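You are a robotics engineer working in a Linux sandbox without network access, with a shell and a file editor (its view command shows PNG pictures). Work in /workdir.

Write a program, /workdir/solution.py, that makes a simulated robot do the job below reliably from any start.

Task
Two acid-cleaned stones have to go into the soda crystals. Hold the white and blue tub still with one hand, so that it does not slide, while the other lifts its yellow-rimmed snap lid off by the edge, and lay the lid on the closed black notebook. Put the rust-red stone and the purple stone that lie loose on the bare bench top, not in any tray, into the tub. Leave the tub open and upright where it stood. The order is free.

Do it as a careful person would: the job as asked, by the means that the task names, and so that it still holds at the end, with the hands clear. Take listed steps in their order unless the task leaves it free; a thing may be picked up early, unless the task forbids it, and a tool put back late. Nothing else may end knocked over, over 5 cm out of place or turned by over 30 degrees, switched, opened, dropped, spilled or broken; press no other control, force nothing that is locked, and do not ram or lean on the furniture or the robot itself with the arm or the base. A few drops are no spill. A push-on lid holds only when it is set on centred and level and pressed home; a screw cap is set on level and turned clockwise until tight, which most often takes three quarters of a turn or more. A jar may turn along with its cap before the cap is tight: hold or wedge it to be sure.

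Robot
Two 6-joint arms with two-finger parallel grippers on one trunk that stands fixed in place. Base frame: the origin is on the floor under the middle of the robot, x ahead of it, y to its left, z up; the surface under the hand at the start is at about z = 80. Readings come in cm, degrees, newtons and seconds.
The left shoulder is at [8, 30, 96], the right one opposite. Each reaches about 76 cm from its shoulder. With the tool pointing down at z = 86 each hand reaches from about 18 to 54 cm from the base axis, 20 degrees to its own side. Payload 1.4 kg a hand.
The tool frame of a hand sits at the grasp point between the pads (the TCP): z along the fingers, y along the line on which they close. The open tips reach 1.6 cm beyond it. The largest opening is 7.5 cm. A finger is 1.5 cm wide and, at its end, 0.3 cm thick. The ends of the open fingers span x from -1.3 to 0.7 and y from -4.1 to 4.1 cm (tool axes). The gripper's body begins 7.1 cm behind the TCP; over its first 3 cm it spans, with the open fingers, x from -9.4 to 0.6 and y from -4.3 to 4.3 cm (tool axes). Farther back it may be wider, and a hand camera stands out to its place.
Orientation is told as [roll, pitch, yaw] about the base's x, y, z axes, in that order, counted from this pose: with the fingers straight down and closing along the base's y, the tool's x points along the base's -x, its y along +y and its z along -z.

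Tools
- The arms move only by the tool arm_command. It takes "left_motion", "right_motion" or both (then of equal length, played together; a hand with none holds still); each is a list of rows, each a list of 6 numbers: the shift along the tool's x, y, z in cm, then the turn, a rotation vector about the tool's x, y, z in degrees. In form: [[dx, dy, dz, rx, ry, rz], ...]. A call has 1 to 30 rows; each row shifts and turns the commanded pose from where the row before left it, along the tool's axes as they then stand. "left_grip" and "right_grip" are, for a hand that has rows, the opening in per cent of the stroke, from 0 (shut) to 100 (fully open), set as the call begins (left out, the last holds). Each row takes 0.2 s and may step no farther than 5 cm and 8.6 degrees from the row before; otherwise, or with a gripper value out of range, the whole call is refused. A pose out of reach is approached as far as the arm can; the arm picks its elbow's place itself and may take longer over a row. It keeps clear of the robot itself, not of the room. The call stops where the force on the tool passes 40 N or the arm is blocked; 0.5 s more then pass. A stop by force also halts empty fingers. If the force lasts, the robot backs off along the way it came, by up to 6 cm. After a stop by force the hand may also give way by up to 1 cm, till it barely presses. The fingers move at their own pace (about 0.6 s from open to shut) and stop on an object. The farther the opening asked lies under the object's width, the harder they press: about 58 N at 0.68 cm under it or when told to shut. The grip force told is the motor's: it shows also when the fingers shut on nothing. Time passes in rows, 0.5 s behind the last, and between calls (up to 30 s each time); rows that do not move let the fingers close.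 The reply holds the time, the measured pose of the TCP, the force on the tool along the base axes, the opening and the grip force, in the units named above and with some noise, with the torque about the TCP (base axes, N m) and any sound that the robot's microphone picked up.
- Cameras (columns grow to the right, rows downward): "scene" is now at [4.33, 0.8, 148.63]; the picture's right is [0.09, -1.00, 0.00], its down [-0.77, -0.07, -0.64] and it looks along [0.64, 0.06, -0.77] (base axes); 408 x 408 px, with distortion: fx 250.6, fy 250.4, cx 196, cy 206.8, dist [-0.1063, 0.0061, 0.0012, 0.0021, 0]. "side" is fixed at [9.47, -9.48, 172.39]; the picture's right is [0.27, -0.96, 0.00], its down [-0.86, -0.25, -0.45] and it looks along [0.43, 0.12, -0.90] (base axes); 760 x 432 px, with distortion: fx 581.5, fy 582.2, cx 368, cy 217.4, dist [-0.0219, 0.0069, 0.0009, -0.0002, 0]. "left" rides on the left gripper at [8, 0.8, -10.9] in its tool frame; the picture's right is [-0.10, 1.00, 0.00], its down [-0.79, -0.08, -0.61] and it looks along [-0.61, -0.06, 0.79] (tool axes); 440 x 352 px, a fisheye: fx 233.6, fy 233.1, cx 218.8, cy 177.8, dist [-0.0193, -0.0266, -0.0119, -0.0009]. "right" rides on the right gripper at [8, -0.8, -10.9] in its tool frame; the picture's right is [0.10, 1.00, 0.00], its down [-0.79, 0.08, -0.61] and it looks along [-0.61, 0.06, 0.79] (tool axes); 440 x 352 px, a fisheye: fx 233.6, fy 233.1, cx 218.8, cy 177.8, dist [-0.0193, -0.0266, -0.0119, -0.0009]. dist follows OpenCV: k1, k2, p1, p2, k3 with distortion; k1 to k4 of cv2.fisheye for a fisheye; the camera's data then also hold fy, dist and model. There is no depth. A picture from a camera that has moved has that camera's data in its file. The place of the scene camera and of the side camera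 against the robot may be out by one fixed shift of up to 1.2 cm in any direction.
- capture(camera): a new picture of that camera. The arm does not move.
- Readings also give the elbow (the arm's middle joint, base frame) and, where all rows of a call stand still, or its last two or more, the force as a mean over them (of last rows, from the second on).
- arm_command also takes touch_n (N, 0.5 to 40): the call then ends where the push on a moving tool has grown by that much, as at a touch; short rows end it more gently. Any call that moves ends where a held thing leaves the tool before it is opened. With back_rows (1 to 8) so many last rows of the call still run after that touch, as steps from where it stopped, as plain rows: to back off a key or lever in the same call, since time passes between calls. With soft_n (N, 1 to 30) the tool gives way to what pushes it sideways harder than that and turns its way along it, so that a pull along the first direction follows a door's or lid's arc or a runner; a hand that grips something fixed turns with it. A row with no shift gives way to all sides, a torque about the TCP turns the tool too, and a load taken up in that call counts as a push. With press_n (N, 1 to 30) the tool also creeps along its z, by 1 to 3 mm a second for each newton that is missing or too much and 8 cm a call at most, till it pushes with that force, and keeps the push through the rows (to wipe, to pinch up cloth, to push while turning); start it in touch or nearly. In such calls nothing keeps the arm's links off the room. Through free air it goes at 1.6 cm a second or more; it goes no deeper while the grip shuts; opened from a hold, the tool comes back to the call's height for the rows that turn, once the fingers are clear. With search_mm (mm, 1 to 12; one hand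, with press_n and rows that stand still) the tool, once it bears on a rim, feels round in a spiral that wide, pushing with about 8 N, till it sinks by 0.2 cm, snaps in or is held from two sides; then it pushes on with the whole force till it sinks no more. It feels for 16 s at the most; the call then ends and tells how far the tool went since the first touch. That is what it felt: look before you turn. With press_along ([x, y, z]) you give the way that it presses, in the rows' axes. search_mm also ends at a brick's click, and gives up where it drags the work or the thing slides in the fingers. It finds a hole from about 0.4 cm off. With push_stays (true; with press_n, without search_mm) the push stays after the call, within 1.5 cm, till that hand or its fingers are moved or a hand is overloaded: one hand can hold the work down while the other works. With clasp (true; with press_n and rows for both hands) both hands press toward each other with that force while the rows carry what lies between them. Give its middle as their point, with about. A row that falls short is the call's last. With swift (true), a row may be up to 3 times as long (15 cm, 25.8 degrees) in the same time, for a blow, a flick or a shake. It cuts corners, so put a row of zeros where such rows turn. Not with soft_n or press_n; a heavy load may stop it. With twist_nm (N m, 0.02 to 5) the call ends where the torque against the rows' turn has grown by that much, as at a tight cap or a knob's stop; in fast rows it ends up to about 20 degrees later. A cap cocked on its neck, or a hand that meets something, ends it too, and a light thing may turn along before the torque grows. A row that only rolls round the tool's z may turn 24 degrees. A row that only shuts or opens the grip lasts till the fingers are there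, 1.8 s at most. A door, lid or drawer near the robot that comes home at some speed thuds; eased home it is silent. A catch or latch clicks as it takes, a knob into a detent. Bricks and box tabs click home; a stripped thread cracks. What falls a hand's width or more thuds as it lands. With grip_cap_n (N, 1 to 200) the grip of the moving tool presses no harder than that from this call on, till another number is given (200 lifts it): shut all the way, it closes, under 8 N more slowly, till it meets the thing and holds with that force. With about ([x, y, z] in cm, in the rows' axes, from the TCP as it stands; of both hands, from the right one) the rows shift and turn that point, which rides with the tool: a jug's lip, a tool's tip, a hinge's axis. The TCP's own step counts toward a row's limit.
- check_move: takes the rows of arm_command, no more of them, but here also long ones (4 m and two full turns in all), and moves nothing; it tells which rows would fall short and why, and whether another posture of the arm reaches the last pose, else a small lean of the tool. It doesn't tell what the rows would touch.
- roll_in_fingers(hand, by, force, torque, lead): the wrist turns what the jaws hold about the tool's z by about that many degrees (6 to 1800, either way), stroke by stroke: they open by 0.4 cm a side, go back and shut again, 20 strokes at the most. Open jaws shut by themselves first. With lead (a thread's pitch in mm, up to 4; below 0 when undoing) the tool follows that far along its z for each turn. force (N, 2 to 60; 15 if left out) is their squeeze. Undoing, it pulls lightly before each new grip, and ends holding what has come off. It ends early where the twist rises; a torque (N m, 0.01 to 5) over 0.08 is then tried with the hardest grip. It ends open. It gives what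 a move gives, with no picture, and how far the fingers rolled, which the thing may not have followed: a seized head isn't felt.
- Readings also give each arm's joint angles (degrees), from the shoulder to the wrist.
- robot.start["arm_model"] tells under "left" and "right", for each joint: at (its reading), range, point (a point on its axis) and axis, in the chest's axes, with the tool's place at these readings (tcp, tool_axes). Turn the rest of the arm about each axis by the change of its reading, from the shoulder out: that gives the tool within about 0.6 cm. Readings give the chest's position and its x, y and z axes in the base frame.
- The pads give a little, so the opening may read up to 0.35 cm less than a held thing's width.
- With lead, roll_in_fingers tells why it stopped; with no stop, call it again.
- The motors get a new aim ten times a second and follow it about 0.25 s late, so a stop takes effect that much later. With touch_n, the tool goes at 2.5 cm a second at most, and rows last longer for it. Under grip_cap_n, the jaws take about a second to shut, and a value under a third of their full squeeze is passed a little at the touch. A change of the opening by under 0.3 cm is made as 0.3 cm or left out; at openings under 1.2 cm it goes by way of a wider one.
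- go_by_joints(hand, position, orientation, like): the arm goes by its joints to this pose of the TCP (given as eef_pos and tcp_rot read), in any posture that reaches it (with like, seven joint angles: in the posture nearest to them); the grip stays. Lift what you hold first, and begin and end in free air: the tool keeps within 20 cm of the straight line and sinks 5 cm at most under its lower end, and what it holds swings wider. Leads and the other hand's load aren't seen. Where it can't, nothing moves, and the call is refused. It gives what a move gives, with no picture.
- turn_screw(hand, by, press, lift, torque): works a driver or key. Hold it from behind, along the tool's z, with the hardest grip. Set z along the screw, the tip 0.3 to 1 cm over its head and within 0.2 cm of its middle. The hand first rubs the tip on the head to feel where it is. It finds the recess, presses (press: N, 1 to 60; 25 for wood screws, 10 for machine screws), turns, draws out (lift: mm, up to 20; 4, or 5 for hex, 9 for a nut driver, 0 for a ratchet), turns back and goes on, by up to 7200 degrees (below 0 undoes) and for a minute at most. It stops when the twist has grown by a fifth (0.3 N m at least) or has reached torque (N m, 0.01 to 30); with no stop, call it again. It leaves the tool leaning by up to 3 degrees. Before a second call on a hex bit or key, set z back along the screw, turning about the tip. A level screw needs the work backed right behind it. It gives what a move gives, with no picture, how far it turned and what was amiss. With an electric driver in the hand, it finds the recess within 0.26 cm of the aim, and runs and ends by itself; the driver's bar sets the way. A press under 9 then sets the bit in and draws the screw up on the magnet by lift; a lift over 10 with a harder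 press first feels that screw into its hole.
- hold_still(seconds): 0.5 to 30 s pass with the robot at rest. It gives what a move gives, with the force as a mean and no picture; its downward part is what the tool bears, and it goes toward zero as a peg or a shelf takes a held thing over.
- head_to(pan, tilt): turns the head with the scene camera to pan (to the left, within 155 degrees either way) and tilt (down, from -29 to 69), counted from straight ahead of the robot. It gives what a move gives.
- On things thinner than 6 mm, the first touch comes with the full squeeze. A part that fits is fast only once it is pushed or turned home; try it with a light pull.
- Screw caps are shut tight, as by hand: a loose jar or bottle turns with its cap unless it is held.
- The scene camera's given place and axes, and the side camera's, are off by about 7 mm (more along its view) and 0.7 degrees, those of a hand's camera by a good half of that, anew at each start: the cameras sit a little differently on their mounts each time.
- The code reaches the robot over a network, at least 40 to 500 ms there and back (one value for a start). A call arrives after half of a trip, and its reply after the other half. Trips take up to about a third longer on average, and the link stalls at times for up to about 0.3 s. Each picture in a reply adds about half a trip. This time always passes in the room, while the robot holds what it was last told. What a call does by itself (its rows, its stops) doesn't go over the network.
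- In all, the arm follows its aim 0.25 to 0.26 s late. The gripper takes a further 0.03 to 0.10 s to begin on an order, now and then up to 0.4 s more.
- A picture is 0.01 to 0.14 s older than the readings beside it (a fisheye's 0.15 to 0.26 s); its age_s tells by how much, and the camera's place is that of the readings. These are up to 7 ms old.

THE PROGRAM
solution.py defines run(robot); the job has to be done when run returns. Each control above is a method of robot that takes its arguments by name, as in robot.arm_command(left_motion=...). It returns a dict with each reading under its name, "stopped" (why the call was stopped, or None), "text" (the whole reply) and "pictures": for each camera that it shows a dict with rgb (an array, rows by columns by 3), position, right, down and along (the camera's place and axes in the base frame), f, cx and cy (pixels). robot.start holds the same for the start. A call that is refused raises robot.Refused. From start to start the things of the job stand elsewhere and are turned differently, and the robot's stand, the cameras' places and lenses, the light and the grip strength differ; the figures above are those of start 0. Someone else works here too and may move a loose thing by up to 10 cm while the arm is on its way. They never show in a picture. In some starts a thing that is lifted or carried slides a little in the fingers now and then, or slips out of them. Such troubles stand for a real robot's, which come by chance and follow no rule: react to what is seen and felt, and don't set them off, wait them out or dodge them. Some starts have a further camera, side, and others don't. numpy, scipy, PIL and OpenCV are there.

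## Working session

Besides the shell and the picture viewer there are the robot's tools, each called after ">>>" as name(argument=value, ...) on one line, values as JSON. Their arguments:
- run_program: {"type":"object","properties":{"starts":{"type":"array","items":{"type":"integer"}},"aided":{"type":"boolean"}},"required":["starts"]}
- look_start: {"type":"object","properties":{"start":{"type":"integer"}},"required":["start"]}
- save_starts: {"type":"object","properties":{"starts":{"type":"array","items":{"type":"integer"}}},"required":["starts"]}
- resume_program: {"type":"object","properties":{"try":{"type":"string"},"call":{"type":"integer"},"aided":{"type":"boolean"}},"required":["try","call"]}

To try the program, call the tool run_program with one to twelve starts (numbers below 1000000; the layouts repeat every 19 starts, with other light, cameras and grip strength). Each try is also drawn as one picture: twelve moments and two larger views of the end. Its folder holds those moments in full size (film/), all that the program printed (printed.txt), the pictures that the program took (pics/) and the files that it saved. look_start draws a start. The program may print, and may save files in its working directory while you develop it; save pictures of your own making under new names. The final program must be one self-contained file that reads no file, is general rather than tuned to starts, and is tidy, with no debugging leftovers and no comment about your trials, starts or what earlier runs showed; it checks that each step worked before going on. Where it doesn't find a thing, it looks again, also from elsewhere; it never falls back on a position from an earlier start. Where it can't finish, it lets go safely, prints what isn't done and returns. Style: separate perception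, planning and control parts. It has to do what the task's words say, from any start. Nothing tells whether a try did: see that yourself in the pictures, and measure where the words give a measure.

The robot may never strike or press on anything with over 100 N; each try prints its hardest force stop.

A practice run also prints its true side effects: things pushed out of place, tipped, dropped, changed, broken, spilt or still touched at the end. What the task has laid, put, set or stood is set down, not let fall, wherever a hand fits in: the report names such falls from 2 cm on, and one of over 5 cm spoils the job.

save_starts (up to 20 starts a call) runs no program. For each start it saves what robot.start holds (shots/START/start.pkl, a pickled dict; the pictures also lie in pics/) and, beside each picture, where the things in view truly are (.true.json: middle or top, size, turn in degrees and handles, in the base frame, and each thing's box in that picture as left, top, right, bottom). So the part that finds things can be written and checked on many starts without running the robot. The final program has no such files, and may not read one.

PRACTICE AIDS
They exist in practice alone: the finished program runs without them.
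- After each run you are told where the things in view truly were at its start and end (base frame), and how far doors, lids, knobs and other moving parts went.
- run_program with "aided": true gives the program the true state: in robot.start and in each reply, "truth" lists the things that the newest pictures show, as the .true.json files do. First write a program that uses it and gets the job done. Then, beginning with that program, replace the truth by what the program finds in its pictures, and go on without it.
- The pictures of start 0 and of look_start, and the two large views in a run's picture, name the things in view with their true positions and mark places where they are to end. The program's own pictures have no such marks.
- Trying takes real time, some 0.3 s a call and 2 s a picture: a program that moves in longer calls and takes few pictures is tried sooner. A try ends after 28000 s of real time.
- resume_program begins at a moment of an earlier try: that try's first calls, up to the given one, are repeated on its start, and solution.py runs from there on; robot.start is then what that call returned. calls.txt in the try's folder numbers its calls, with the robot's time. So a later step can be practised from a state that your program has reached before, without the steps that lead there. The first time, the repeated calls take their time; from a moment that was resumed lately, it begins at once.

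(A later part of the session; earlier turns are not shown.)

```bash
cd /workdir && sed -n 520,1130p solution.py
```

```text
        return self.view.sees(pixels, border) & (sample(self.hidden, pixels) < 0.1)

    def guesses(self, near, reach, heights):
        """Near itself, and the shifts of it within reach whose outline matches best."""
        edges, _, _, across = self.edges(near)
        width = 0.4 * self.view.focal[0] / np.linalg.norm(near.p - self.view.p)
        steps = np.arange(-reach, reach + 0.1, 0.6)
        places = near.p + np.stack(np.meshgrid(steps, steps, heights), -1).reshape(-1, 3)
        score = np.zeros(len(places))
        for tone in (YELLOW, BRIGHT, GREY):
            chosen = np.flatnonzero(edges.tone == tone)[::2]
            if len(chosen):
                image = cv2.GaussianBlur(self.tones[tone], (0, 0), 0.7 * width)
                pixels = self.view.project(places[:, None] + edges.points[chosen] @ near.R.T)
                inner, outer = (sample(image, pixels + side * width * across[chosen]) for side in (-1, 1))
                score += (np.clip(inner - outer, -20, 40) * self.shown(pixels, width + 2)).sum(1)
        yield near
        for _ in range(4):
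            place = places[score.argmax()]
            score[np.linalg.norm(places - place, axis=1) < 2.5] = -np.inf
            yield Pose(place, near.R)

    def match(self, pose, width):
        """Model points, the edge pixels found within width of them, their normals, and how many were sought."""
        edges, at, along, across = self.edges(pose)
        steps = np.arange(-width - 2, width + 2.1, 0.5)
        lines = at[:, None] + steps[:, None] * across[:, None]
        profile = np.zeros(lines.shape[:2])
        for tone in set(edges.tone):
            mine = edges.tone == tone
            profile[mine] = np.mean([sample(self.tones[tone], lines[mine] + side * along[mine, None]) for side in (-1, 0, 1)], 0)
        before, middle, after = profile[:, :-8], profile[:, 4:-4], profile[:, 8:]
        groove = np.where(np.minimum(before, after) > middle, (before + after) / 2, np.minimum(before, after)) - middle
        strength = np.where(edges.thin[:, None], groove, profile[:, 2:-6] - profile[:, 6:-2])
        best = np.clip(strength.argmax(1), 1, strength.shape[1] - 2)
        a, b, c = (strength[np.arange(len(best)), best + k] for k in (-1, 0, 1))
        offset = steps[best + 4] + 0.5 * np.clip(0.5 * (a - c) / np.minimum(a - 2 * b + c, -1e-6), -1, 1)
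        found = at + offset[:, None] * across
        good = self.shown(at) & self.shown(found) & (b > 7) & (b >= a) & (b >= c)
        return edges.points[good], found[good], across[good], max(self.shown(at).sum(), 0.6 * len(at))

    def fit(self, guess, free):
        """The pose next to guess, and the share of edges that agree; the first free ones of 3 shifts and 3 turns vary."""
        def changed(change):
            change = np.r_[change, np.zeros(6 - free)]
            return Pose(guess.p + change[:3], turn(change[3:]) @ guess.R)

        def misses(change):
            pose = changed(change)
            return np.r_[((self.view.project(pose.p + points @ pose.R.T) - found) * across).sum(1), 5 * pose.R[:2, 2]]

        change = np.zeros(free)
        for width in (8, 5, 3, 2, 2):
            points, found, across, sought = self.match(changed(change), width)
            if len(points) < 15:
                return Fit(guess, 0.0)
            change = least_squares(misses, change, loss="cauchy", f_scale=max(0.5, width / 4), max_nfev=25).x
        pose = changed(change)
        return Fit(pose, (abs(misses(change)[:-2]) < 1).sum() / sought * (pose.R[2, 2] > np.cos(np.radians(10))))

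    def search(self, near, reach, free=5):
        """The best fit within reach of near. A middling one is tried again from poses round it."""
        guesses = self.guesses(near, reach, [-2.0, 0.0, 2.0] if free > 2 else [0.0])
        best = max((self.fit(guess, free) for guess in guesses), key=lambda fit: fit.share)
        for change in np.vstack([np.eye(3), -np.eye(3)]) if free > 3 else []:
            if best.share < 0.9:
                R = turn(0.06 * change * [1, 1, 0]) @ best.pose.R
                guess = Pose(best.pose.p + 9 * (best.pose.R - R)[:, 2] + change * UP, R)
                best = max(best, self.fit(guess, free), key=lambda fit: fit.share)
        return best


def find_tub(view, state, near, reach, hidden=None, free=5, least=0.5):
    """The tub's frame, within reach of the pose near; None if it isn't seen."""
    fit = EdgeFinder(view, lambda eye: tub_edges(eye, state), hidden).search(near, reach, free)
    return fit.pose if fit.share > least else None


def fit_notebook(view, near, reach, hidden):
    """The notebook's frame, within reach of the pose near; None if it isn't seen."""
    fit = EdgeFinder(view, notebook_edges, hidden).search(near, reach, 6)
    return fit.pose if fit.share > 0.45 else None


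def lid_points(lid, grow=0.0):
    """The two rims of the loose lid, whose frame lies at its middle with z square to its faces."""
    return lid.p + np.vstack([circle(LID_R + grow, side * (LID_THICK / 2 + grow), 48) for side in (-1, 1)]) @ lid.R.T


def yellow_patch(view, near, reach):
    """The pixels (column, row) of the largest yellow patch within reach of near; None if there is none."""
    red, green, blue = np.moveaxis(cv2.GaussianBlur(view.rgb, (0, 0), 0.6), -1, 0)
    around = hull_mask(view, near + np.vstack([circle(reach, height) for height in (-8, 8)]))
    yellowness = np.where(around & (green > 0.62 * red) & (green < red), green - blue, 0)
    core = yellowness > 0.3 * green + 22
    labels, _ = ndimage.label(ndimage.binary_dilation(core, iterations=2))
    sizes = np.bincount(labels[core], minlength=2)
    if sizes.max() * (np.linalg.norm(near - view.p) / view.focal[0]) ** 2 < 6:
        return None
    inside = yellowness > np.maximum(0.48 * ndimage.maximum_filter(yellowness, 5), 25)
    return np.argwhere(inside & (labels == sizes.argmax()))[:, ::-1]


def lid_frames(view, hidden, near, reach):
    """The frames of the loose lid that match its outline; a single picture mostly leaves two different ones."""
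    patch, ways = yellow_patch(view, near, reach), heading(np.arange(0, 360, 10))[:, :2]
    if patch is None:
        return []
    ends = patch[(patch @ ways.T).argmax(0)]
    in_field = view.sees(ends) & (np.linalg.norm(ends - view.centre, axis=1) < 0.9 * view.focal[0])
    free = in_field & ~hidden[ends[:, 1], ends[:, 0]]
    ways, ends = ways[free], ends[free]
    if len(ways) < 20:
        return []

    def frame(values):
        return Pose(values[:3], turn(np.r_[values[3:], 0]))

    def misses(values):
        return (view.project(lid_points(frame(values))) @ ways.T).max(0) - (ends * ways).sum(1) - 0.4

    start = view.p + np.linalg.norm(near - view.p) * view.ray(ends.mean(0))
    fits = [least_squares(misses, np.r_[start, tilt[:2]], loss="cauchy", f_scale=0.7, max_nfev=50)
            for tilt in np.vstack([np.zeros(3), circle(1.1, count=6)])]
    costs = np.array([fit.cost / len(ways) for fit in fits])
    return [frame(fit.x) for fit, cost in zip(fits, costs) if cost < min(2 * costs.min() + 0.05, 0.45)]


def agreeing(frames, earlier):
    """Of the lid's frames, the one that faces most like one from an earlier picture."""
    if not frames or not earlier:
        raise Trouble("the loose lid isn't seen")
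    return max(frames, key=lambda frame: max(abs(frame.R[:, 2] @ other.R[:, 2]) for other in earlier))


def is_upturned(view, lid):
    """Whether the lid shows its yellow inside rather than its label."""
    _, green, blue = np.median(sample(view.rgb, view.project(lid.p + circle(2.5) @ lid.R.T)), 0)
    return blue < 0.6 * green


Scene = namedtuple("Scene", "foot covered lid notebook stones clutter front")


def find_closed_tub(view, lifted_at):
    """The frame of the tub with the lid on it, or None. A lid that was lifted counts only if it is back in its place."""
    lid = find_level_lid(view, LID_TOP)
    if lid is None or (lifted_at is not None and flat_distance(lid, lifted_at) > 1.2):
        return None
    return find_tub(view, "shut", upright(lid), 1.2, free=2, least=0.56)


def find_loose_lid(view, foot):
    """The loose lid's middle, or None, and the pixels that it covers. Unless it lies level, it is put at half the tub's height."""
    lid = find_level_lid(view, LID_TOP)
    if lid is None or flat_distance(lid, foot) > LID_R + 1:
        lid = find_level_lid(view, NOTEBOOK_TOP + LID_THICK)
    if lid is not None:
        return lid, hull_mask(view, lid_points(Pose(lid, np.eye(3)), 0.2), 1)
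    patch = yellow_patch(view, foot + [0, 16, 5], 30)
    if patch is None:
        return None, filled_hull(view, [], 0)
    return at_height(view.p, view.p + view.ray(patch.mean(0)), BENCH + TUB_HEIGHT / 2), filled_hull(view, patch, 1)


def read_scene(view, last, lifted):
    """All that the head camera tells about the bench; last is the scene before, lifted whether the lid has been off."""
    tub = find_closed_tub(view, last.foot if lifted else None)
    covered, lid, hidden = tub is not None, None, False
    if not covered and last:
        lid, hidden = find_loose_lid(view, last.foot)
        tub = find_tub(view, "open", upright(last.foot), 12, hidden, free=2, least=0.36)
    if tub is None:
        raise Trouble("the tub isn't seen")
    hidden = hidden | tub_mask(view, tub.p, 0.2)
    notebook = find_notebook(view, hidden)
    if notebook is None:
        raise Trouble("the notebook isn't seen")
    corners = np.array(list(product((-1, 1), (-1, 1), (0, 1)))) * np.r_[np.add(NOTEBOOK_HALF, 1), 2.5]
    top = work_area(view, BENCH + STONE_HEIGHT / 2, hidden | hull_mask(view, notebook.p + corners @ notebook.R.T))
    return Scene(tub.p, covered, lid, notebook, find_stones(top), find_clutter(top), bench_front(top))


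def beyond_notebook(notebook, places):
    """How far places lie outside the notebook's outline; inside it is below zero."""
    return (abs((places - notebook.p) @ notebook.R)[..., :2] - NOTEBOOK_HALF).max(-1)


def lid_on_notebook(scene):
    return scene.lid is not None and scene.lid[2] < BENCH + 3 and beyond_notebook(scene.notebook, scene.lid) < -4

# ======================================================================================
# Planning
# ======================================================================================

class Kinematics:
    """One arm's chain of six joints."""

    STIFFNESS = np.array([80.0, 80.0, 80.0, 10.0, 10.0, 10.0])  # N m per radian

    def __init__(self, model, chest):
        self.used = [i for i, axis in enumerate(model["axis"]) if np.linalg.norm(axis) > 0.5]
        self.zero = np.array(model["at"])[self.used]
        self.limits = np.array(model["range"])[self.used]
        self.points = np.array(model["point"])[self.used] + chest
        self.axes = np.array([unit(model["axis"][i]) for i in self.used])
        self.tool = Pose(np.array(model["tcp"]) + chest,
                         Rotation.from_matrix(np.array(model["tool_axes"]).T).as_matrix())

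    def chain(self, q):
        """The tool's pose, and a point and the axis of each joint."""
        R, shift, points, axes = np.eye(3), np.zeros(3), [], []
        for point, axis, angle in zip(self.points, self.axes, np.radians(q - self.zero)):
            points.append(R @ point + shift)
            axes.append(R @ axis)
            R = R @ turn(axis * angle)
            shift = points[-1] - R @ point
        return Pose(R @ self.tool.p + shift, R @ self.tool.R), np.array(points), np.array(axes)

    def forward(self, q):
        return self.chain(q)[0]

    def refine(self, goal, q, margin):
        """Joint angles next to q that come closest to goal, and the remaining error."""
        error = np.inf
        for _ in range(40):
            pose, points, axes = self.chain(q)
            miss = np.r_[goal.p - pose.p, 20 * turn_vector(goal.R @ pose.R.T)]
            last, error = error, np.linalg.norm(miss)
            if error < 0.02 or abs(last - error) < 0.002:
                break
            jacobian = np.vstack([np.cross(axes, pose.p - points).T, 20 * axes.T])
            step = np.degrees(np.linalg.solve(jacobian.T @ jacobian + np.eye(6), jacobian.T @ miss))
            q = np.clip(q + step * min(1, 20 / abs(step).max()), self.limits[:, 0] + margin, self.limits[:, 1] - margin)
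        return q, error

    def solve(self, goal, near=None, margin=3.0):
        """Joint angles that reach goal, or None."""
        guesses = [] if near is None else [near]
        for guess in guesses + [np.array([0.0, 30, 100, 0, 90, 0])]:
            q, error = self.refine(goal, guess, margin)
            if error < 0.1:
                return q
        return None

    def loaded(self, q, force, ahead):
        """The joint aim with which the soft arm, held at q, presses with force along a line through the TCP plus ahead."""
        pose, points, axes = self.chain(q)
        return q + np.degrees(np.cross(axes, (pose.p + ahead - points) / 100) @ force / self.STIFFNESS)

    def play(self, pose):
        """How far friction lets each joint lag behind its aim; the shoulder's grows with the reach."""
        return np.array([0.15, flat_distance(pose.p, self.points[0]) / 80, 0.35, 0.4, 0.25, 0.2])

    def leading(self, pose, q, lag):
        """The aim that leads the tool at pose, with joint angles q, by lag."""
        return placed(pose, within(self.forward(q), self.forward(q + lag)))

    def reaches(self, poses):
        q = None
        for pose in poses:
            q = self.solve(pose, q)
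            if q is None:
                return False
        return True

    def can_press(self, pose, force, ahead):
        """Whether the aim for that press lies within the joints' ranges and leaves the elbow bent."""
        q = self.solve(pose)
        aimed = None if q is None else self.loaded(q, force, ahead)
        return q is not None and (aimed > self.limits[:, 0]).all() and (aimed < self.limits[:, 1]).all() and aimed[2] > 42

    def bearing(self, place):
        return azimuth_of(place - self.points[0])


def pose_gap(start, end):
    """The length of a move, with two degrees counted as one cm."""
    return max(np.linalg.norm(end.p - start.p), np.degrees(np.linalg.norm(turn_vector(start.R.T @ end.R))) / 2)


def straight_path(start, end, pace):
    twist, count = turn_vector(start.R.T @ end.R), int(pose_gap(start, end) / pace) + 1
    return [Pose(start.p + share * (end.p - start.p), start.R @ turn(share * twist)) for share in np.arange(1, count + 1) / count]


def joint_path(kinematics, start, end, count):
    return [kinematics.forward(q) for q in np.linspace(start, end, count + 1)]


def paced_joint_path(kinematics, start, end, pace):
    fine = joint_path(kinematics, start, end, 12)
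    return joint_path(kinematics, start, end, int(12 * max(map(pose_gap, fine, fine[1:])) / pace) + 1)[1:]


def rows_along(poses):
    """Rows for arm_command that lead from the first pose through the others."""
    steps = [within(start, end) for start, end in zip(poses, poses[1:])]
< truncated lines 299-316 >
...              points.append((x, side * (opening / 2 + thick), z))
    points += [(x, y, z) for x in (-9.4, -6, -3, 0.6) for y in (-4.5, 0, 4.5) for z in (-6.5, -10, -14)]
    points += [(x, y, z) for x in (3.5, 6.5, 9.6) for y in (-2, 2) for z in (-9.3, -12.5)]
    return np.array(points)


def clearance(pose, opening, cylinders):
    """The least distance between the hand and upright cylinders (x, y, radius, height)."""
    cylinders = cylinders[flat_distance(cylinders, pose.p) < 25]
    points = (pose.p + hand_points(opening) @ pose.R.T)[:, None]
    beside = flat_distance(points, cylinders) - cylinders[:, 2]
    above = points[..., 2] - BENCH - cylinders[:, 3]
    inside = np.minimum(np.maximum(beside, above), 0)
    return (np.hypot(np.maximum(beside, 0), np.maximum(above, 0)) + inside).min(initial=99.0)


def cylinder(place, radius, height):
    return np.array([[place[0], place[1], radius, height]])


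def stone_cylinder(stone):
    return cylinder(stone.place, STONE_R + 0.2, STONE_HEIGHT)


def notebook_cylinders(notebook):
    """The notebook with the lid on it."""
    grid = product(*(np.linspace(1.5 - half, half - 1.5, 8) for half in NOTEBOOK_HALF), [0])
    return np.vstack([cylinder(notebook.p + notebook.R @ point, 2.0, NOTEBOOK_TOP + 1) for point in grid])


def shifted(cylinders, by):
    return cylinders + np.r_[by[:2], 0, 0]


# Poses at the tub are given in its own frame: the origin under its middle, z along its axis.
# Phi is the azimuth of a place on its wall.

def brace_pose(azimuth, dip, gap=0.0):
    """The open fingers as a V round the wall, just clear of the lid's skirt."""
    height = LID_BOTTOM - 0.1 - 0.6 * np.tan(np.radians(45 + dip))
    distance = np.sqrt(wall_radius(height) ** 2 - (FULL_OPENING / 2) ** 2) + 0.34 + gap
    R = aim(azimuth, dip)
    return Pose(UP * height - heading(azimuth) * distance - R @ [-0.9, 0, 1.6], R)


def brace_lookout(brace):
    return Pose(UP * 17 - heading(brace.azimuth) * 15, aim(brace.azimuth, brace.dip + 16))


def thumb_tip(pose, opening):
    """The corner of the lower fingertip that bears on the wall."""
    return pose.p + pose.R @ [0.7, -np.sign(pose.R[2, 1]) * (opening / 2 + 0.3), 1.6]


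def thumb_pose(phi, dip, gap=0.0, height=8.8):
    """The shut fingers, one above the other, with a corner at the wall under the skirt.

    They are rolled so that the upper one, as they open, rises just clear of the wall into the skirt."""
    rolled = [aim(phi - 180 + THUMB_SLANT, dip, roll) for roll in np.arange(-120, -60, 0.5)]
    R = min(rolled, key=lambda R: abs(np.sign(R[2, 1]) * R[:, 1] @ heading(phi) - np.sin(np.radians(7.0))))
    return Pose(heading(phi) * (wall_radius(height) + gap) + UP * height - thumb_tip(Pose(np.zeros(3), R), 0.0), R)


def thumb_seated(thumb, pose, opening):
    """Whether the fingertip, at pose in the tub's frame, bears on the wall at the place meant."""
    tip = thumb_tip(pose, opening)
    return abs(azimuth_of(tip) - thumb.phi) < 9 and 7.9 < tip[2] < 9.6


def thumb_lookout(thumb):
    azimuth = thumb.phi - 180 + THUMB_SLANT
    return Pose(UP * 17 - heading(azimuth - 10) * 14, aim(azimuth, 24, -90))


def pinch_pose(phi, dip, radius, height):
    """The fingers, one above the other, with the middle between their tips at radius and height."""
    R = aim(phi - 175, dip, -90)
    return Pose(heading(phi) * radius + UP * height - 1.6 * R[:, 2], R)


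Brace = namedtuple("Brace", "azimuth dip")
Thumb = namedtuple("Thumb", "phi dip")
Pinch = namedtuple("Pinch", "phi dip")
OpeningPlan = namedtuple("OpeningPlan", "brace thumb pinch")


def plan_opening(left, right, left_foot, right_foot, obstacles, tried=()):
    """From where the right hand braces the tub, and where the left one pries and then pinches the lid.

    The two hands are to push as nearly in line as they can, and unlike the plans tried.
    Each arm has its own reading of the tub's foot; the obstacles are given from the foot."""
    def fits(arm, foot, opening, poses):
        return (min(clearance(moved(pose, BENCH * UP), opening, obstacles) for pose in poses[:2]) > 0.5
                and arm.reaches([moved(pose, foot) for pose in poses]))

    @cache
    def pries(thumb):
        pose = thumb_pose(*thumb)
        return (fits(left, left_foot, 2.0, [pose, thumb_pose(*thumb, 3.0), thumb_lookout(thumb)])
                and left.can_press(moved(pose, left_foot), -CLAMP_FORCES[-1] * heading(thumb.phi), np.zeros(3)))

    @cache
    def pinches(pinch):
        return fits(left, left_foot, 2.6, [pinch_pose(*pinch, *place) for place in ((5.5, 11), (9, 11), (9, 16))])

    @cache
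    def braces(brace):
        pose, push = brace_pose(*brace), heading(brace.azimuth)
        return (fits(right, right_foot, FULL_OPENING, [pose, brace_pose(*brace, 4.0), brace_lookout(brace)])
                and right.can_press(moved(pose, right_foot), CLAMP_FORCES[-1] * push, 5.7 * push))

    def cost(pair):
        brace, thumb = pair
        again = sum(abs(plan.thumb.phi - thumb.phi) < 6 for plan in tried)
        return thumb.phi - brace.azimuth + abs(thumb.phi - 92) / 8 + (thumb.dip - 8) / 4 + (24 - brace.dip) / 4 + 4 * again

    thumbs = [Thumb(*values) for values in product(range(68, 101, 4), (8, 12, 16, 20))]
    pairs = [(Brace(thumb.phi - slack, dip), thumb) for thumb in thumbs for slack in range(0, 29, 4) for dip in (24, 20, 16)]
    for brace, thumb in sorted(pairs, key=cost):
        if braces(brace) and pries(thumb):
            options = (Pinch(thumb.phi + more, dip) for dip in (8, 12, 16, 20) for more in (16, 8, 24, 0, 32, 40))
            pinch = next(filter(pinches, options), None)
            if pinch:
                return OpeningPlan(brace, thumb, pinch)
    raise Trouble("the tub stands where the two hands can't take it between them")


def lay_pose(azimuth, height):
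    """In the notebook's levelled frame: the TCP at height over the cover, the lid sloping down from it over the middle."""
    return Pose(UP * (NOTEBOOK_TOP + height) - LID_AHEAD * np.cos(np.radians(30)) * heading(azimuth), aim(azimuth, 30, -90))


def plan_lay(left, notebook, clutter):
    """The azimuth from which the left hand lays the lid down with most room."""
    def merit(azimuth):
        return min(clearance(moved(lay_pose(azimuth, 2), notebook.p), 2.4, clutter), 3) - abs(azimuth + 45) / 60

    for azimuth in sorted(range(-75, 16, 15), key=merit, reverse=True):
        if left.reaches([moved(lay_pose(azimuth, height), notebook.p) for height in (2, 8, 18)]):
            return azimuth
    raise Trouble("the notebook lies out of the left hand's reach")


# A lid that has slipped is got back along a path of poses. Each path begins with one high up and one to look from.

def best_path(arm, options, opening, obstacles, tried):
    """Of pairs of a cost and a path, the best path that is free, in reach and unlike those tried; None if there is none."""
    rated = []
    for cost, path in options:
        room = min(clearance(pose, opening, obstacles) for pose in path)
        if room > 0.5:
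            rated.append((cost - min(room, 2.5) + 2 * sum(pose_gap(path[2], other[2]) < 12 for other in tried), path))
    return next((path for _, path in sorted(rated, key=lambda item: item[0]) if arm.reaches(path)), None)


def edge_pinches(lid, foot):
    """Ways to pinch a raised or leaning lid by its edge and lift it away from the tub; off the rim it goes straight up."""
    away = 3 * heading(azimuth_of(lid.p - foot))
    lifts = (4.5 * UP + away * (flat_distance(lid.p, foot) > TUB_RIM_R), 6 * UP + away)
    for flip, phi, dip in product((0, np.pi), range(0, 360, 15), (0, 9, -9, 18)):
        frame = Pose(lid.p, lid.R @ turn([flip, 0, 0]))
        far, before, at = (placed(frame, pinch_pose(phi, dip, LID_R + gap, 0)) for gap in (6, 3, -1.1))
        high = moved(far, max(BENCH + 17 - far.p[2], 0) * UP)
        yield abs(dip) / 15, [high, before, at] + [moved(at, lift) for lift in lifts]


def skirt_pinches(lid, notebook, foot):
    """Ways to pinch the skirt of an upturned lid from above and set it down on the notebook."""
    carry = (notebook.p - lid.p) * [1, 1, 0]
    rise = 4.0 if flat_distance(lid.p + np.linspace(0.15, 1)[:, None] * carry, foot).min() > 10.5 else 13.0
    for phi, side, dip in product(range(0, 360, 15), (-90, 90), (68, 60, 52, 45)):
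        R, skirt = aim(phi + side, dip), lid.p + (LID_R - 0.1) * heading(phi)
        at = Pose(skirt - R @ FINGERTIP, R)
        on_cover = beyond_notebook(notebook, skirt + 2 * heading(phi)) < 1 and beyond_notebook(notebook, lid.p) > 0
        steps = (0 * UP, rise * UP, carry + rise * UP, carry + NOTEBOOK_TOP * UP)
        yield (68 - dip) / 16 + 3 * on_cover, stone_lookouts(skirt, R) + [moved(at, step) for step in steps]


def pushes(lid, notebook, bearing):
    """Ways to push a lid that lies partly on the notebook wholly onto it.

    The shut fingertips first feel for the cover beyond the lid; in pushing they step up onto it."""
    for along, offset, dip in product((-4, -2, 0, 2, 4), range(-60, 61, 20), (68, 58, 48)):
        goal, R = notebook.p + along * notebook.R[:, 0], aim(bearing + offset, dip)
        way = heading(azimuth_of(goal - lid.p))
        tips = np.vstack([lid.p + (LID_R + 3.5) * way, np.linspace(lid.p - (LID_R + 1.6) * way, goal - LID_R * way, 12)])
        outside = beyond_notebook(notebook, tips)
        tips[:, 2] = BENCH + np.interp(outside, (0.8, 2.8), (NOTEBOOK_TOP, 0))
        if beyond_notebook(notebook, lid.p + 2 * way) < beyond_notebook(notebook, lid.p) - 1 and outside[0] < -1.5:
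            cost = (68 - dip) / 16 + abs(offset) / 70 + flat_distance(goal, lid.p) / 6
            yield cost, stone_lookouts(lid.p, R) + [Pose(tip - R @ FINGERTIP, R) for tip in tips]


def grasp_pose(stone, R):
    """The open fingers round a stone with this middle, their tips just above the bench.

    They reach a little past it, since a stone that is taken short is squeezed out."""
    tcp = stone + 0.7 * heading(azimuth_of(R[:, 2])) - R @ HELD_STONE
    tcp[2] = stone[2] - STONE_HEIGHT / 2 + 0.1 - (R @ FINGERTIP)[2]
    return Pose(tcp, R)


def place_after_touch(eye, stone, bench):
    """Where a stone that was seen from eye lies, now that the fingers have met the bench at this height.

    Fingers that meet it late are tipped up, and then the camera has placed the stone short."""
    place = at_height(eye, stone, bench + STONE_HEIGHT / 2)
    return place + 0.6 * np.clip(BENCH - bench, -0.6, 1.0) * heading(azimuth_of(place - eye))


def lookout(place, R, height, back):
    """Above a place and short of it by back, or by as much as keeps it well inside the hand camera's picture.

    The higher the hand, the flatter it has to be held."""
    azimuth, dip = azimuth_of(R[:, 2]), np.degrees(np.arcsin(-R[2, 2]))
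    dip = min(dip, 55) if height > 10 else dip
    eye = aim(0, dip) @ HAND_CAMERA
    back = max(back, (height + eye[2]) / np.tan(np.radians(dip - 9)) + eye[0])
    return Pose(place + UP * height - heading(azimuth) * back, aim(azimuth, dip))


def stone_lookouts(stone, R):
    return [lookout(stone, R, 15, 6), lookout(stone, R, 7, 3)]


Grasp = namedtuple("Grasp", "merit R opening")


def plan_grasp(arm, stone, obstacles, tried=()):
    """How to take a stone with most room for the hand, unlike the tool axes tried; None if it is out of reach."""
    options = []
    for dip, offset, opening in product((68, 60, 52, 46, 41, 37), range(-70, 71, 10), (FULL_OPENING, 6.5)):
        R = aim(arm.bearing(stone) + offset, dip)
        grasp = grasp_pose(stone, R)
        path = [grasp, moved(grasp, 3 * UP), stone_lookouts(stone, R)[1]]
        room = min(clearance(pose, opening, obstacles) for pose in path)
        cost = (68 - dip) / 16 + max(44 - dip, 0) / 5 + abs(offset) / 70 + (FULL_OPENING - opening)
        cost += 2 * sum(np.linalg.norm(turn_vector(R.T @ other)) < 0.4 for other in tried)
        options.append(Grasp(2 * min(room, 2.5) + 5 * min(room - 0.5, 0) - cost, R, opening))
    for option in sorted(options, key=lambda option: -option.merit):
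        beyond = grasp_pose(stone + 1.3 * unit(stone - arm.points[0]) - 1.5 * UP, option.R)
        if arm.reaches([beyond, moved(beyond, 5 * UP)] + stone_lookouts(stone, option.R)):
            return option
    return None


Release = namedtuple("Release", "height pose")


def tub_lookout(R):
    return lookout(TUB_HEIGHT * UP, R, 9.5, 4)


def plan_release(arm, foot, width):
    """Where in the tub to let go of a stone: as low as the wall allows. None if the arm can't get inside."""
    azimuth, sway = arm.bearing(foot), 0.4
    spots = np.array([heading(azimuth) * ahead + UP * height
                      for height in np.arange(5.6, TUB_HEIGHT - 1.0, 0.1) for ahead in np.arange(-1, 1.7, 0.2)])
    options = []
    for dip in (72, 66, 61, 56, 52, 48, 44, 40, 35):
        R = aim(azimuth, dip)
        points = spots[:, None] + (hand_points(width + RELEASE_GAP + 2 * sway) - HELD_STONE) @ R.T
        radius, above = np.hypot(points[..., 0], points[..., 1]), np.maximum(points[..., 2] - TUB_HEIGHT, 0)
        inside = np.maximum(wall_radius(points[..., 2] - above) - 0.15 - radius, 0)
        room = np.hypot(above, np.where(radius < 8, inside, radius - 8)).min(1)
        if room.max() > 0.5:
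            spot = spots[np.where(room > 0.5, spots[:, 2] - room, np.inf).argmin()]
            options.append(Release(spot[2], Pose(spot - R @ HELD_STONE, R)))
    for option in sorted(options, key=lambda option: option.height):
        beyond = moved(option.pose, foot + heading(azimuth))
        if arm.reaches([beyond, over_rim(beyond, foot), moved(tub_lookout(beyond.R), foot)]):
            return option
    return None


def over_rim(pose, foot=np.zeros(3)):
    return Pose(np.r_[pose.p[:2], foot[2] + TUB_HEIGHT + 3.6], pose.R)


def search_lookouts(arms, foot):
    """Pairs of an arm and a pose from which its camera sees a part of the bench, first the part behind the tub."""
    for spot in [foot + 13 * heading(azimuth_of(foot))] + [np.array([x, y, BENCH]) for y in (-12, 12, 36, -36) for x in (44, 62)]:
        for arm in sorted(arms, key=lambda arm: flat_distance(spot, arm.kinematics.points[0])):
            pose = lookout(spot, aim(arm.kinematics.bearing(spot), 55), 20, 13)
            if arm.kinematics.reaches([pose]):
                yield arm, spot, pose
                break


def plan_handover(giver, taker, near, obstacles, front):
    """A free place on the bench at which one arm can leave a stone for the other, and the giver's axes there."""
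    places = [np.array([x, y, near[2]]) for x in np.arange(max(44, front + 8), 62, 3) for y in range(-21, 25, 3)]
    for free in (12, 8):
        for place in sorted(places, key=lambda place: flat_distance(place, near) + flat_distance(place, taker.points[0]) * 1.5):
            if (flat_distance(obstacles, place) - obstacles[:, 2]).min() > free:
                plans = [plan_grasp(arm, place, obstacles) for arm in (giver, taker)]
```

```bash
cd /workdir && sed -n 1130,1480p solution.py
```

```text
                plans = [plan_grasp(arm, place, obstacles) for arm in (giver, taker)]
                if all(plans) and min(plan.merit for plan in plans) > 3:
                    return place, plans[0].R
    raise Trouble("there is no free place that both hands reach")

# ======================================================================================
# Control
# ======================================================================================

STILL = [0.0] * 6
FAST, CAREFUL, SLOW = 3.3, 1.5, 0.5  # cm a row
THINNEST = {"lid": 0.3, **dict.fromkeys(STONES, 1.8)}
OUTLINES = {"lid": [(x, y, z + LID_AHEAD) for x, z, _ in circle(LID_R + 1, count=12) for y in (-1, 1)],
            **dict.fromkeys(STONES, list(product((-3, 3), (-2.5, 2.5), (-1.5, 3))))}


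class Link:
    """The robot with its newest readings."""

    def __init__(self, robot):
        self.robot, self.readings = robot, robot.start
        self.sounds = ""

    def call(self, control, **arguments):
        try:
            reply = getattr(self.robot, control)(**arguments)
        except self.robot.Refused as refusal:
            raise Trouble(f"{control} was refused: {refusal}") from refusal
        if "left_eef_pos" in reply:
            self.readings = reply
        self.sounds += " ".join(line for line in reply["text"].splitlines() if line.startswith("heard"))
        return reply

    def picture(self, camera):
        return self.call("capture", camera=camera)["pictures"][camera]


class Arm:
    def __init__(self, link, side):
        self.link, self.side = link, side
        start = link.robot.start
        self.kinematics = Kinematics(start["arm_model"][side], np.array(start["chest position"]))
        self.camera_error, self.lag = np.zeros(3), np.zeros(6)
        self.load = None

    @property
    def pose(self):
        readings = self.link.readings
        R = Rotation.from_euler("xyz", readings[f"{self.side}_tcp_rot"], degrees=True).as_matrix()
        return Pose(np.array(readings[f"{self.side}_eef_pos"], float), R @ np.diag([-1.0, 1.0, -1.0]))

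    @property
    def joints(self):
        return np.array(self.link.readings[f"{self.side}_joint angles"], float)[self.kinematics.used]

    @property
    def opening(self):
        return self.link.readings[f"{self.side}_gripper_width"]

    def play(self, rows, opening=None, **options):
        if opening is not None:
            options[f"{self.side}_grip"] = float(np.clip(100 * opening / FULL_OPENING, 0, 100))
        for first in range(0, len(rows), 30):
            reply = self.link.call("arm_command", **{f"{self.side}_motion": rows[first:first + 30]}, **options)
            if reply["stopped"]:
                raise Trouble(f"the {self.side} arm {reply['stopped']}")

    def grip(self, opening, **options):
        self.play([STILL] * 5, opening, **options)

    def take(self, name):
        self.grip(0.0)
        self.load = name

    def holds(self):
        return self.load is not None and self.opening >= THINNEST[self.load]

    def check_load(self):
        if self.load and not self.holds():
            name, self.load = self.load, None
            raise Trouble(f"the {self.side} hand has lost the {name}")

    def let_go(self, opening):
        self.check_load()
        self.load = None
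        self.grip(opening)

    def trace(self, path, opening=None):
        """Lead the hand along a path of poses, taking up each joint's play where it turns back."""
        arm = self.kinematics
        q = arm.refine(self.pose, self.joints, 0)[0]
        aims = [arm.leading(self.pose, q, self.lag)]
        for pose in path:
            before, q = q, arm.refine(pose, q, 0)[0]
            self.lag = np.clip(self.lag + 6 * (q - before), -arm.play(pose), arm.play(pose))
            aims += straight_path(aims[-1], arm.leading(pose, q, self.lag), 4.0)
        self.play(rows_along(aims), opening)

    def line(self, goal, pace=CAREFUL, opening=None):
        self.trace(straight_path(self.pose, goal, pace), opening)

    def shift(self, by, pace=CAREFUL, opening=None):
        self.line(moved(self.pose, by), pace, opening)

    def swing(self, goal, pace=FAST, opening=None):
        """Go to goal by the joints; for changes of posture in free air."""
        q = self.kinematics.solve(goal, self.joints)
        if q is None:
            raise Trouble(f"the {self.side} arm can't reach {np.round(goal.p)}")
        self.trace(paced_joint_path(self.kinematics, self.joints, q, pace), opening)

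    def settle(self, goal, within_cm=0.25):
        """Go the last bit to goal against the joints' friction."""
        for _ in range(3):
            self.line(goal, SLOW)
            if np.linalg.norm(self.pose.p - goal.p) < within_cm:
                break

    def touch_down(self, most):
        """Lower the hand in steps till it stays behind, and ease off again; the height of its tips at the touch."""
        step, heights = 0.6, [self.pose.p[2]]
        for count in range(1, int(most / step) + 3):
            self.shift(-step * UP, SLOW)
            heights.append(self.pose.p[2])
            if count > 1 and heights[-3] - heights[-1] < 0.25:
                tips = (self.pose.p + self.pose.R @ FINGERTIP)[2]
                self.shift((count * step - heights[0] + heights[-1]) * UP, SLOW)
                return tips
        raise Trouble(f"the {self.side} hand doesn't find the bench")

    def withdraw(self):
        """Draw the fingers back out of whatever they are at, and rise."""
        pose = self.pose
        if pose.p[2] < BENCH + 16:
            self.shift(-4 * pose.R[:, 2])
            rise = max(BENCH + 17 - self.pose.p[2], 0)
            self.shift(rise * (UP - 0.2 * heading(azimuth_of(pose.R[:, 2]))), FAST)

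    def retire(self):
        if np.linalg.norm(self.pose.p - ready_pose(self.side).p) > 5:
            self.withdraw()
            self.swing(ready_pose(self.side, -90 if self.load == "lid" else 0), CAREFUL if self.load else FAST)

    def look(self):
        """A picture from the hand at rest, and the part of it that the hand and its load cover."""
        self.play([STILL])
        self.check_load()
        view = View(self.link.picture(self.side), self.pose.R @ self.camera_error)
        return view, finger_mask(view, self.pose, self.opening, OUTLINES.get(self.load))

    def calibrate(self):
        """Learn from the open fingertips how the camera sits, unless that is known."""
        for roll in (0, 30):
            if self.camera_error.any() or self.load:
                return
            self.swing(ready_pose(self.side, roll), opening=FULL_OPENING)
            error = camera_error(self.look()[0], self.pose, self.opening)
            if error is not None:
                self.camera_error = error

    def spot_tub(self, state, near, reach=2.4):
        """The tub's frame as this arm's readings place it; None if it isn't seen."""
        view, hidden = self.look()
        tub = find_tub(view, state, near, reach, hidden)
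        return tub and levelled(tub)

    def see_tub(self, state, near, reach=2.4):
        tub = self.spot_tub(state, near, reach)
        if tub is None:
            raise Trouble(f"the {self.side} hand doesn't see the tub where it stood")
        return tub

    def sees_standing(self, state, tub):
        """Whether the tub still stands as this hand saw it before."""
        now = self.spot_tub(state, tub)
        return now is not None and abs(now.p[2] - tub.p[2]) < 1.2 and lean_between(now, tub) < 7

    def servo(self, state, tub, goal, within_cm, opening=None):
        """Bring the hand to a pose in the tub's frame, looking after each move; the tub's frame as last seen."""
        for _ in range(3):
            self.line(placed(tub, goal), opening=opening)
            tub = self.see_tub(state, tub)
            if np.linalg.norm(within(tub, self.pose).p - goal.p) < within_cm:
                break
        return tub


class Clamp:
    """The two soft arms pressing the tub between them, from where they stand."""

    def __init__(self, left, right, left_push, right_push):
        self.link, self.arms = left.link, (left, right)
        self.rest = [arm.joints for arm in self.arms]
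        self.aims = [arm.joints + arm.lag for arm in self.arms]
        self.pushes = (left_push, right_push - 0.1 * UP)
        self.lines = (1.5 * left.pose.R[:, 2], 5.7 * right_push)
        left.lag = right.lag = np.zeros(6)

    def press(self, force):
        aims = [arm.kinematics.loaded(q, force * push, line)
                for arm, q, push, line in zip(self.arms, self.rest, self.pushes, self.lines)]
        motions = {f"{arm.side}_motion": rows_along(joint_path(arm.kinematics, old, new, 4)) + [STILL] * 2
                   for arm, old, new in zip(self.arms, self.aims, aims)}
        self.aims = aims
        stopped = self.link.call("arm_command", **motions)["stopped"]
        if stopped:
            raise Trouble(f"pressing the tub {stopped}")


class LidRescue:
    """The left hand's ways to get back a lid that has slipped from it."""

    def __init__(self, arm):
        self.arm, self.tried = arm, []

    def inspect(self, scene):
        """Look from two sides: the lid's frame, whether it is upturned, and how far the arm's readings shift the scene."""
        arm, frames = self.arm, None
        near = (scene.foot + scene.notebook.p) / 2 if scene.lid is None else scene.lid
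        for offset in (20, -12):
            near = np.r_[near[:2], BENCH + TUB_HEIGHT / 2]
            arm.swing(lookout(near, aim(arm.kinematics.bearing(near) + offset, 55), 13, 8), opening=FULL_OPENING)
            view, hidden = arm.look()
            earlier, frames = frames, lid_frames(view, hidden, near, 16)
            lid = agreeing(frames, frames if earlier is None else earlier)
            near = lid.p
        tub = find_tub(view, "open", upright(scene.foot), 4, hidden | hull_mask(view, lid_points(lid), 2), least=0.35)
        return lid, is_upturned(view, lid), (0 if tub is None else tub.p - scene.foot) * np.array([1, 1, 0])

    def close_in(self, lid, path, opening):
        """Go to where the path looks from; the rest of the path, fitted to the lid as seen from there."""
        self.tried.append(path)
        self.arm.retire()
        self.arm.swing(path[0], opening=opening)
        self.arm.line(path[1])
        seen = agreeing(lid_frames(*self.arm.look(), lid.p, 9), [lid])
        normal, spoke = seen.R[:, 2], path[2].p - lid.p
        error = seen.p - lid.p + spoke @ lid.R[:, 2] * lid.R[:, 2] - spoke @ normal * normal
        if np.linalg.norm(error) > 3:
            raise Trouble("the loose lid isn't where it was seen")
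        return [moved(pose, error) for pose in path[1:]]

    def pinch_edge(self, lid, path):
        before, at, *lifted = self.close_in(lid, path, 4.0)
        self.arm.line(before)
        self.arm.line(at, SLOW)
        self.arm.take("lid")
        for pose in lifted:
            self.arm.line(pose, SLOW)
        self.arm.check_load()

    def pinch_skirt(self, lid, path):
        arm = self.arm
        _, at, raised, over, laid = self.close_in(lid, path, 3.2)
        arm.line(moved(at, 2.2 * UP))
        arm.touch_down(5.0)
        arm.shift(-0.3 * UP, SLOW)
        arm.grip(0.0)
        arm.line(raised, SLOW)
        carried = lid_frames(*arm.look(), lid.p + raised.p - at.p, 9)
        if carried and carried[0].p[2] > lid.p[2] + 1.5:
            arm.line(over)
            arm.line(moved(laid, 2.0 * UP))
        arm.touch_down(6.0)
        arm.grip(2.0)
        arm.shift(3 * UP, SLOW)

    def push(self, lid, path):
        arm = self.arm
        _, feel, *path = self.close_in(lid, path, 4.0)
        arm.line(moved(feel, 4.5 * UP), opening=0.0)
        rise = arm.touch_down(7.0) + 0.25 - (feel.p + feel.R @ FINGERTIP)[2]
        path = [moved(pose, rise * UP) for pose in path]
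        arm.shift(4 * UP)
        arm.line(moved(path[0], 5 * UP))
        arm.trace([step for start, end in zip([arm.pose] + path, path) for step in straight_path(start, end, SLOW)])
        arm.shift(2 * UP + unit(path[0].p - path[-1].p), SLOW)

    def attempt(self, scene):
        """Take the lid in hand, or bring it onto the notebook. The result is False if it lies where neither can be done."""
        lid, upturned, offset = self.inspect(scene)
        foot, notebook, kinematics = scene.foot + offset, moved(scene.notebook, offset), self.arm.kinematics
        around = shifted(np.vstack([scene.clutter, cylinder(scene.foot, TUB_RIM_R, TUB_HEIGHT)]
                                   + [stone_cylinder(stone) for stone in scene.stones]), offset)
        ways = [(self.pinch_edge, edge_pinches(lid, foot), 4.0, np.vstack([around, cylinder(lid.p, 40, NOTEBOOK_TOP)]))]
        if abs(lid.R[2, 2]) > np.cos(np.radians(25)) and lid.p[2] < BENCH + 5:
            if upturned:
                ways.append((self.pinch_skirt, skirt_pinches(lid, notebook, foot), 3.2, around))
            if beyond_notebook(notebook, lid.p) < LID_R - 0.3:
                ways.append((self.push, pushes(lid, notebook, kinematics.bearing(lid.p)), 0.0, around))
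        for follow, options, opening, obstacles in ways:
            path = best_path(kinematics, options, opening, obstacles, self.tried)
            if path:
                follow(lid, path)
                return True
        return False


Option = namedtuple("Option", "merit stone arm grasp obstacles direct")


class Job:
    """The steps of the job, and what is known to be done."""

    ROUNDS, PRIES, RESCUES, SEARCHES = 24, 10, 6, 5
    HEAD_POSES = ((5, 52), (20, 46), (-10, 58))

    def __init__(self, robot):
        self.link = Link(robot)
        self.left, self.right = self.arms = Arm(self.link, "left"), Arm(self.link, "right")
        self.scene, self.scene_error = None, np.zeros(3)
        self.lid_loose, self.pried, self.pinch_depth = False, [], 0.4
        self.lifted, self.foot_by_hands = False, None
        self.rescue, self.rescues_left = LidRescue(self.left), self.RESCUES
        self.stowed, self.searches_left = set(), self.SEARCHES
        self.origin, self.tried, self.doubted, self.lost_over_tub = None, [], [], set()

    def undone(self):
        lid = [] if self.scene and lid_on_notebook(self.scene) else ["the lid isn't on the notebook"]
        return lid + [f"the {kind} isn't in the tub" for kind in STONES if kind not in self.stowed]

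    def work(self):
        """Look and take the next step, till nothing is left to do."""
        for _ in range(self.ROUNDS):
            try:
                self.prepare()
                self.survey()
                self.align_head()
                if not self.undone():
                    return
                self.next_step()
            except Trouble as trouble:
                print(f"Looking again, as {trouble}.")

    def leave(self):
        """Set down what a hand still holds, and take both hands clear."""
        for arm, step in product(self.arms, (self.unload, Arm.retire)):
            try:
                step(arm)
            except Trouble as trouble:
                print(f"On leaving, {trouble}.")

    def unload(self, arm):
        if arm.load == "lid":
            self.lay_lid(insist=False)
        elif arm.load:
            self.put_down(arm, *self.origin)

    def next_step(self):
        holder = next((arm for arm in self.arms if arm.load), None)
        if holder and holder.load == "lid":
```

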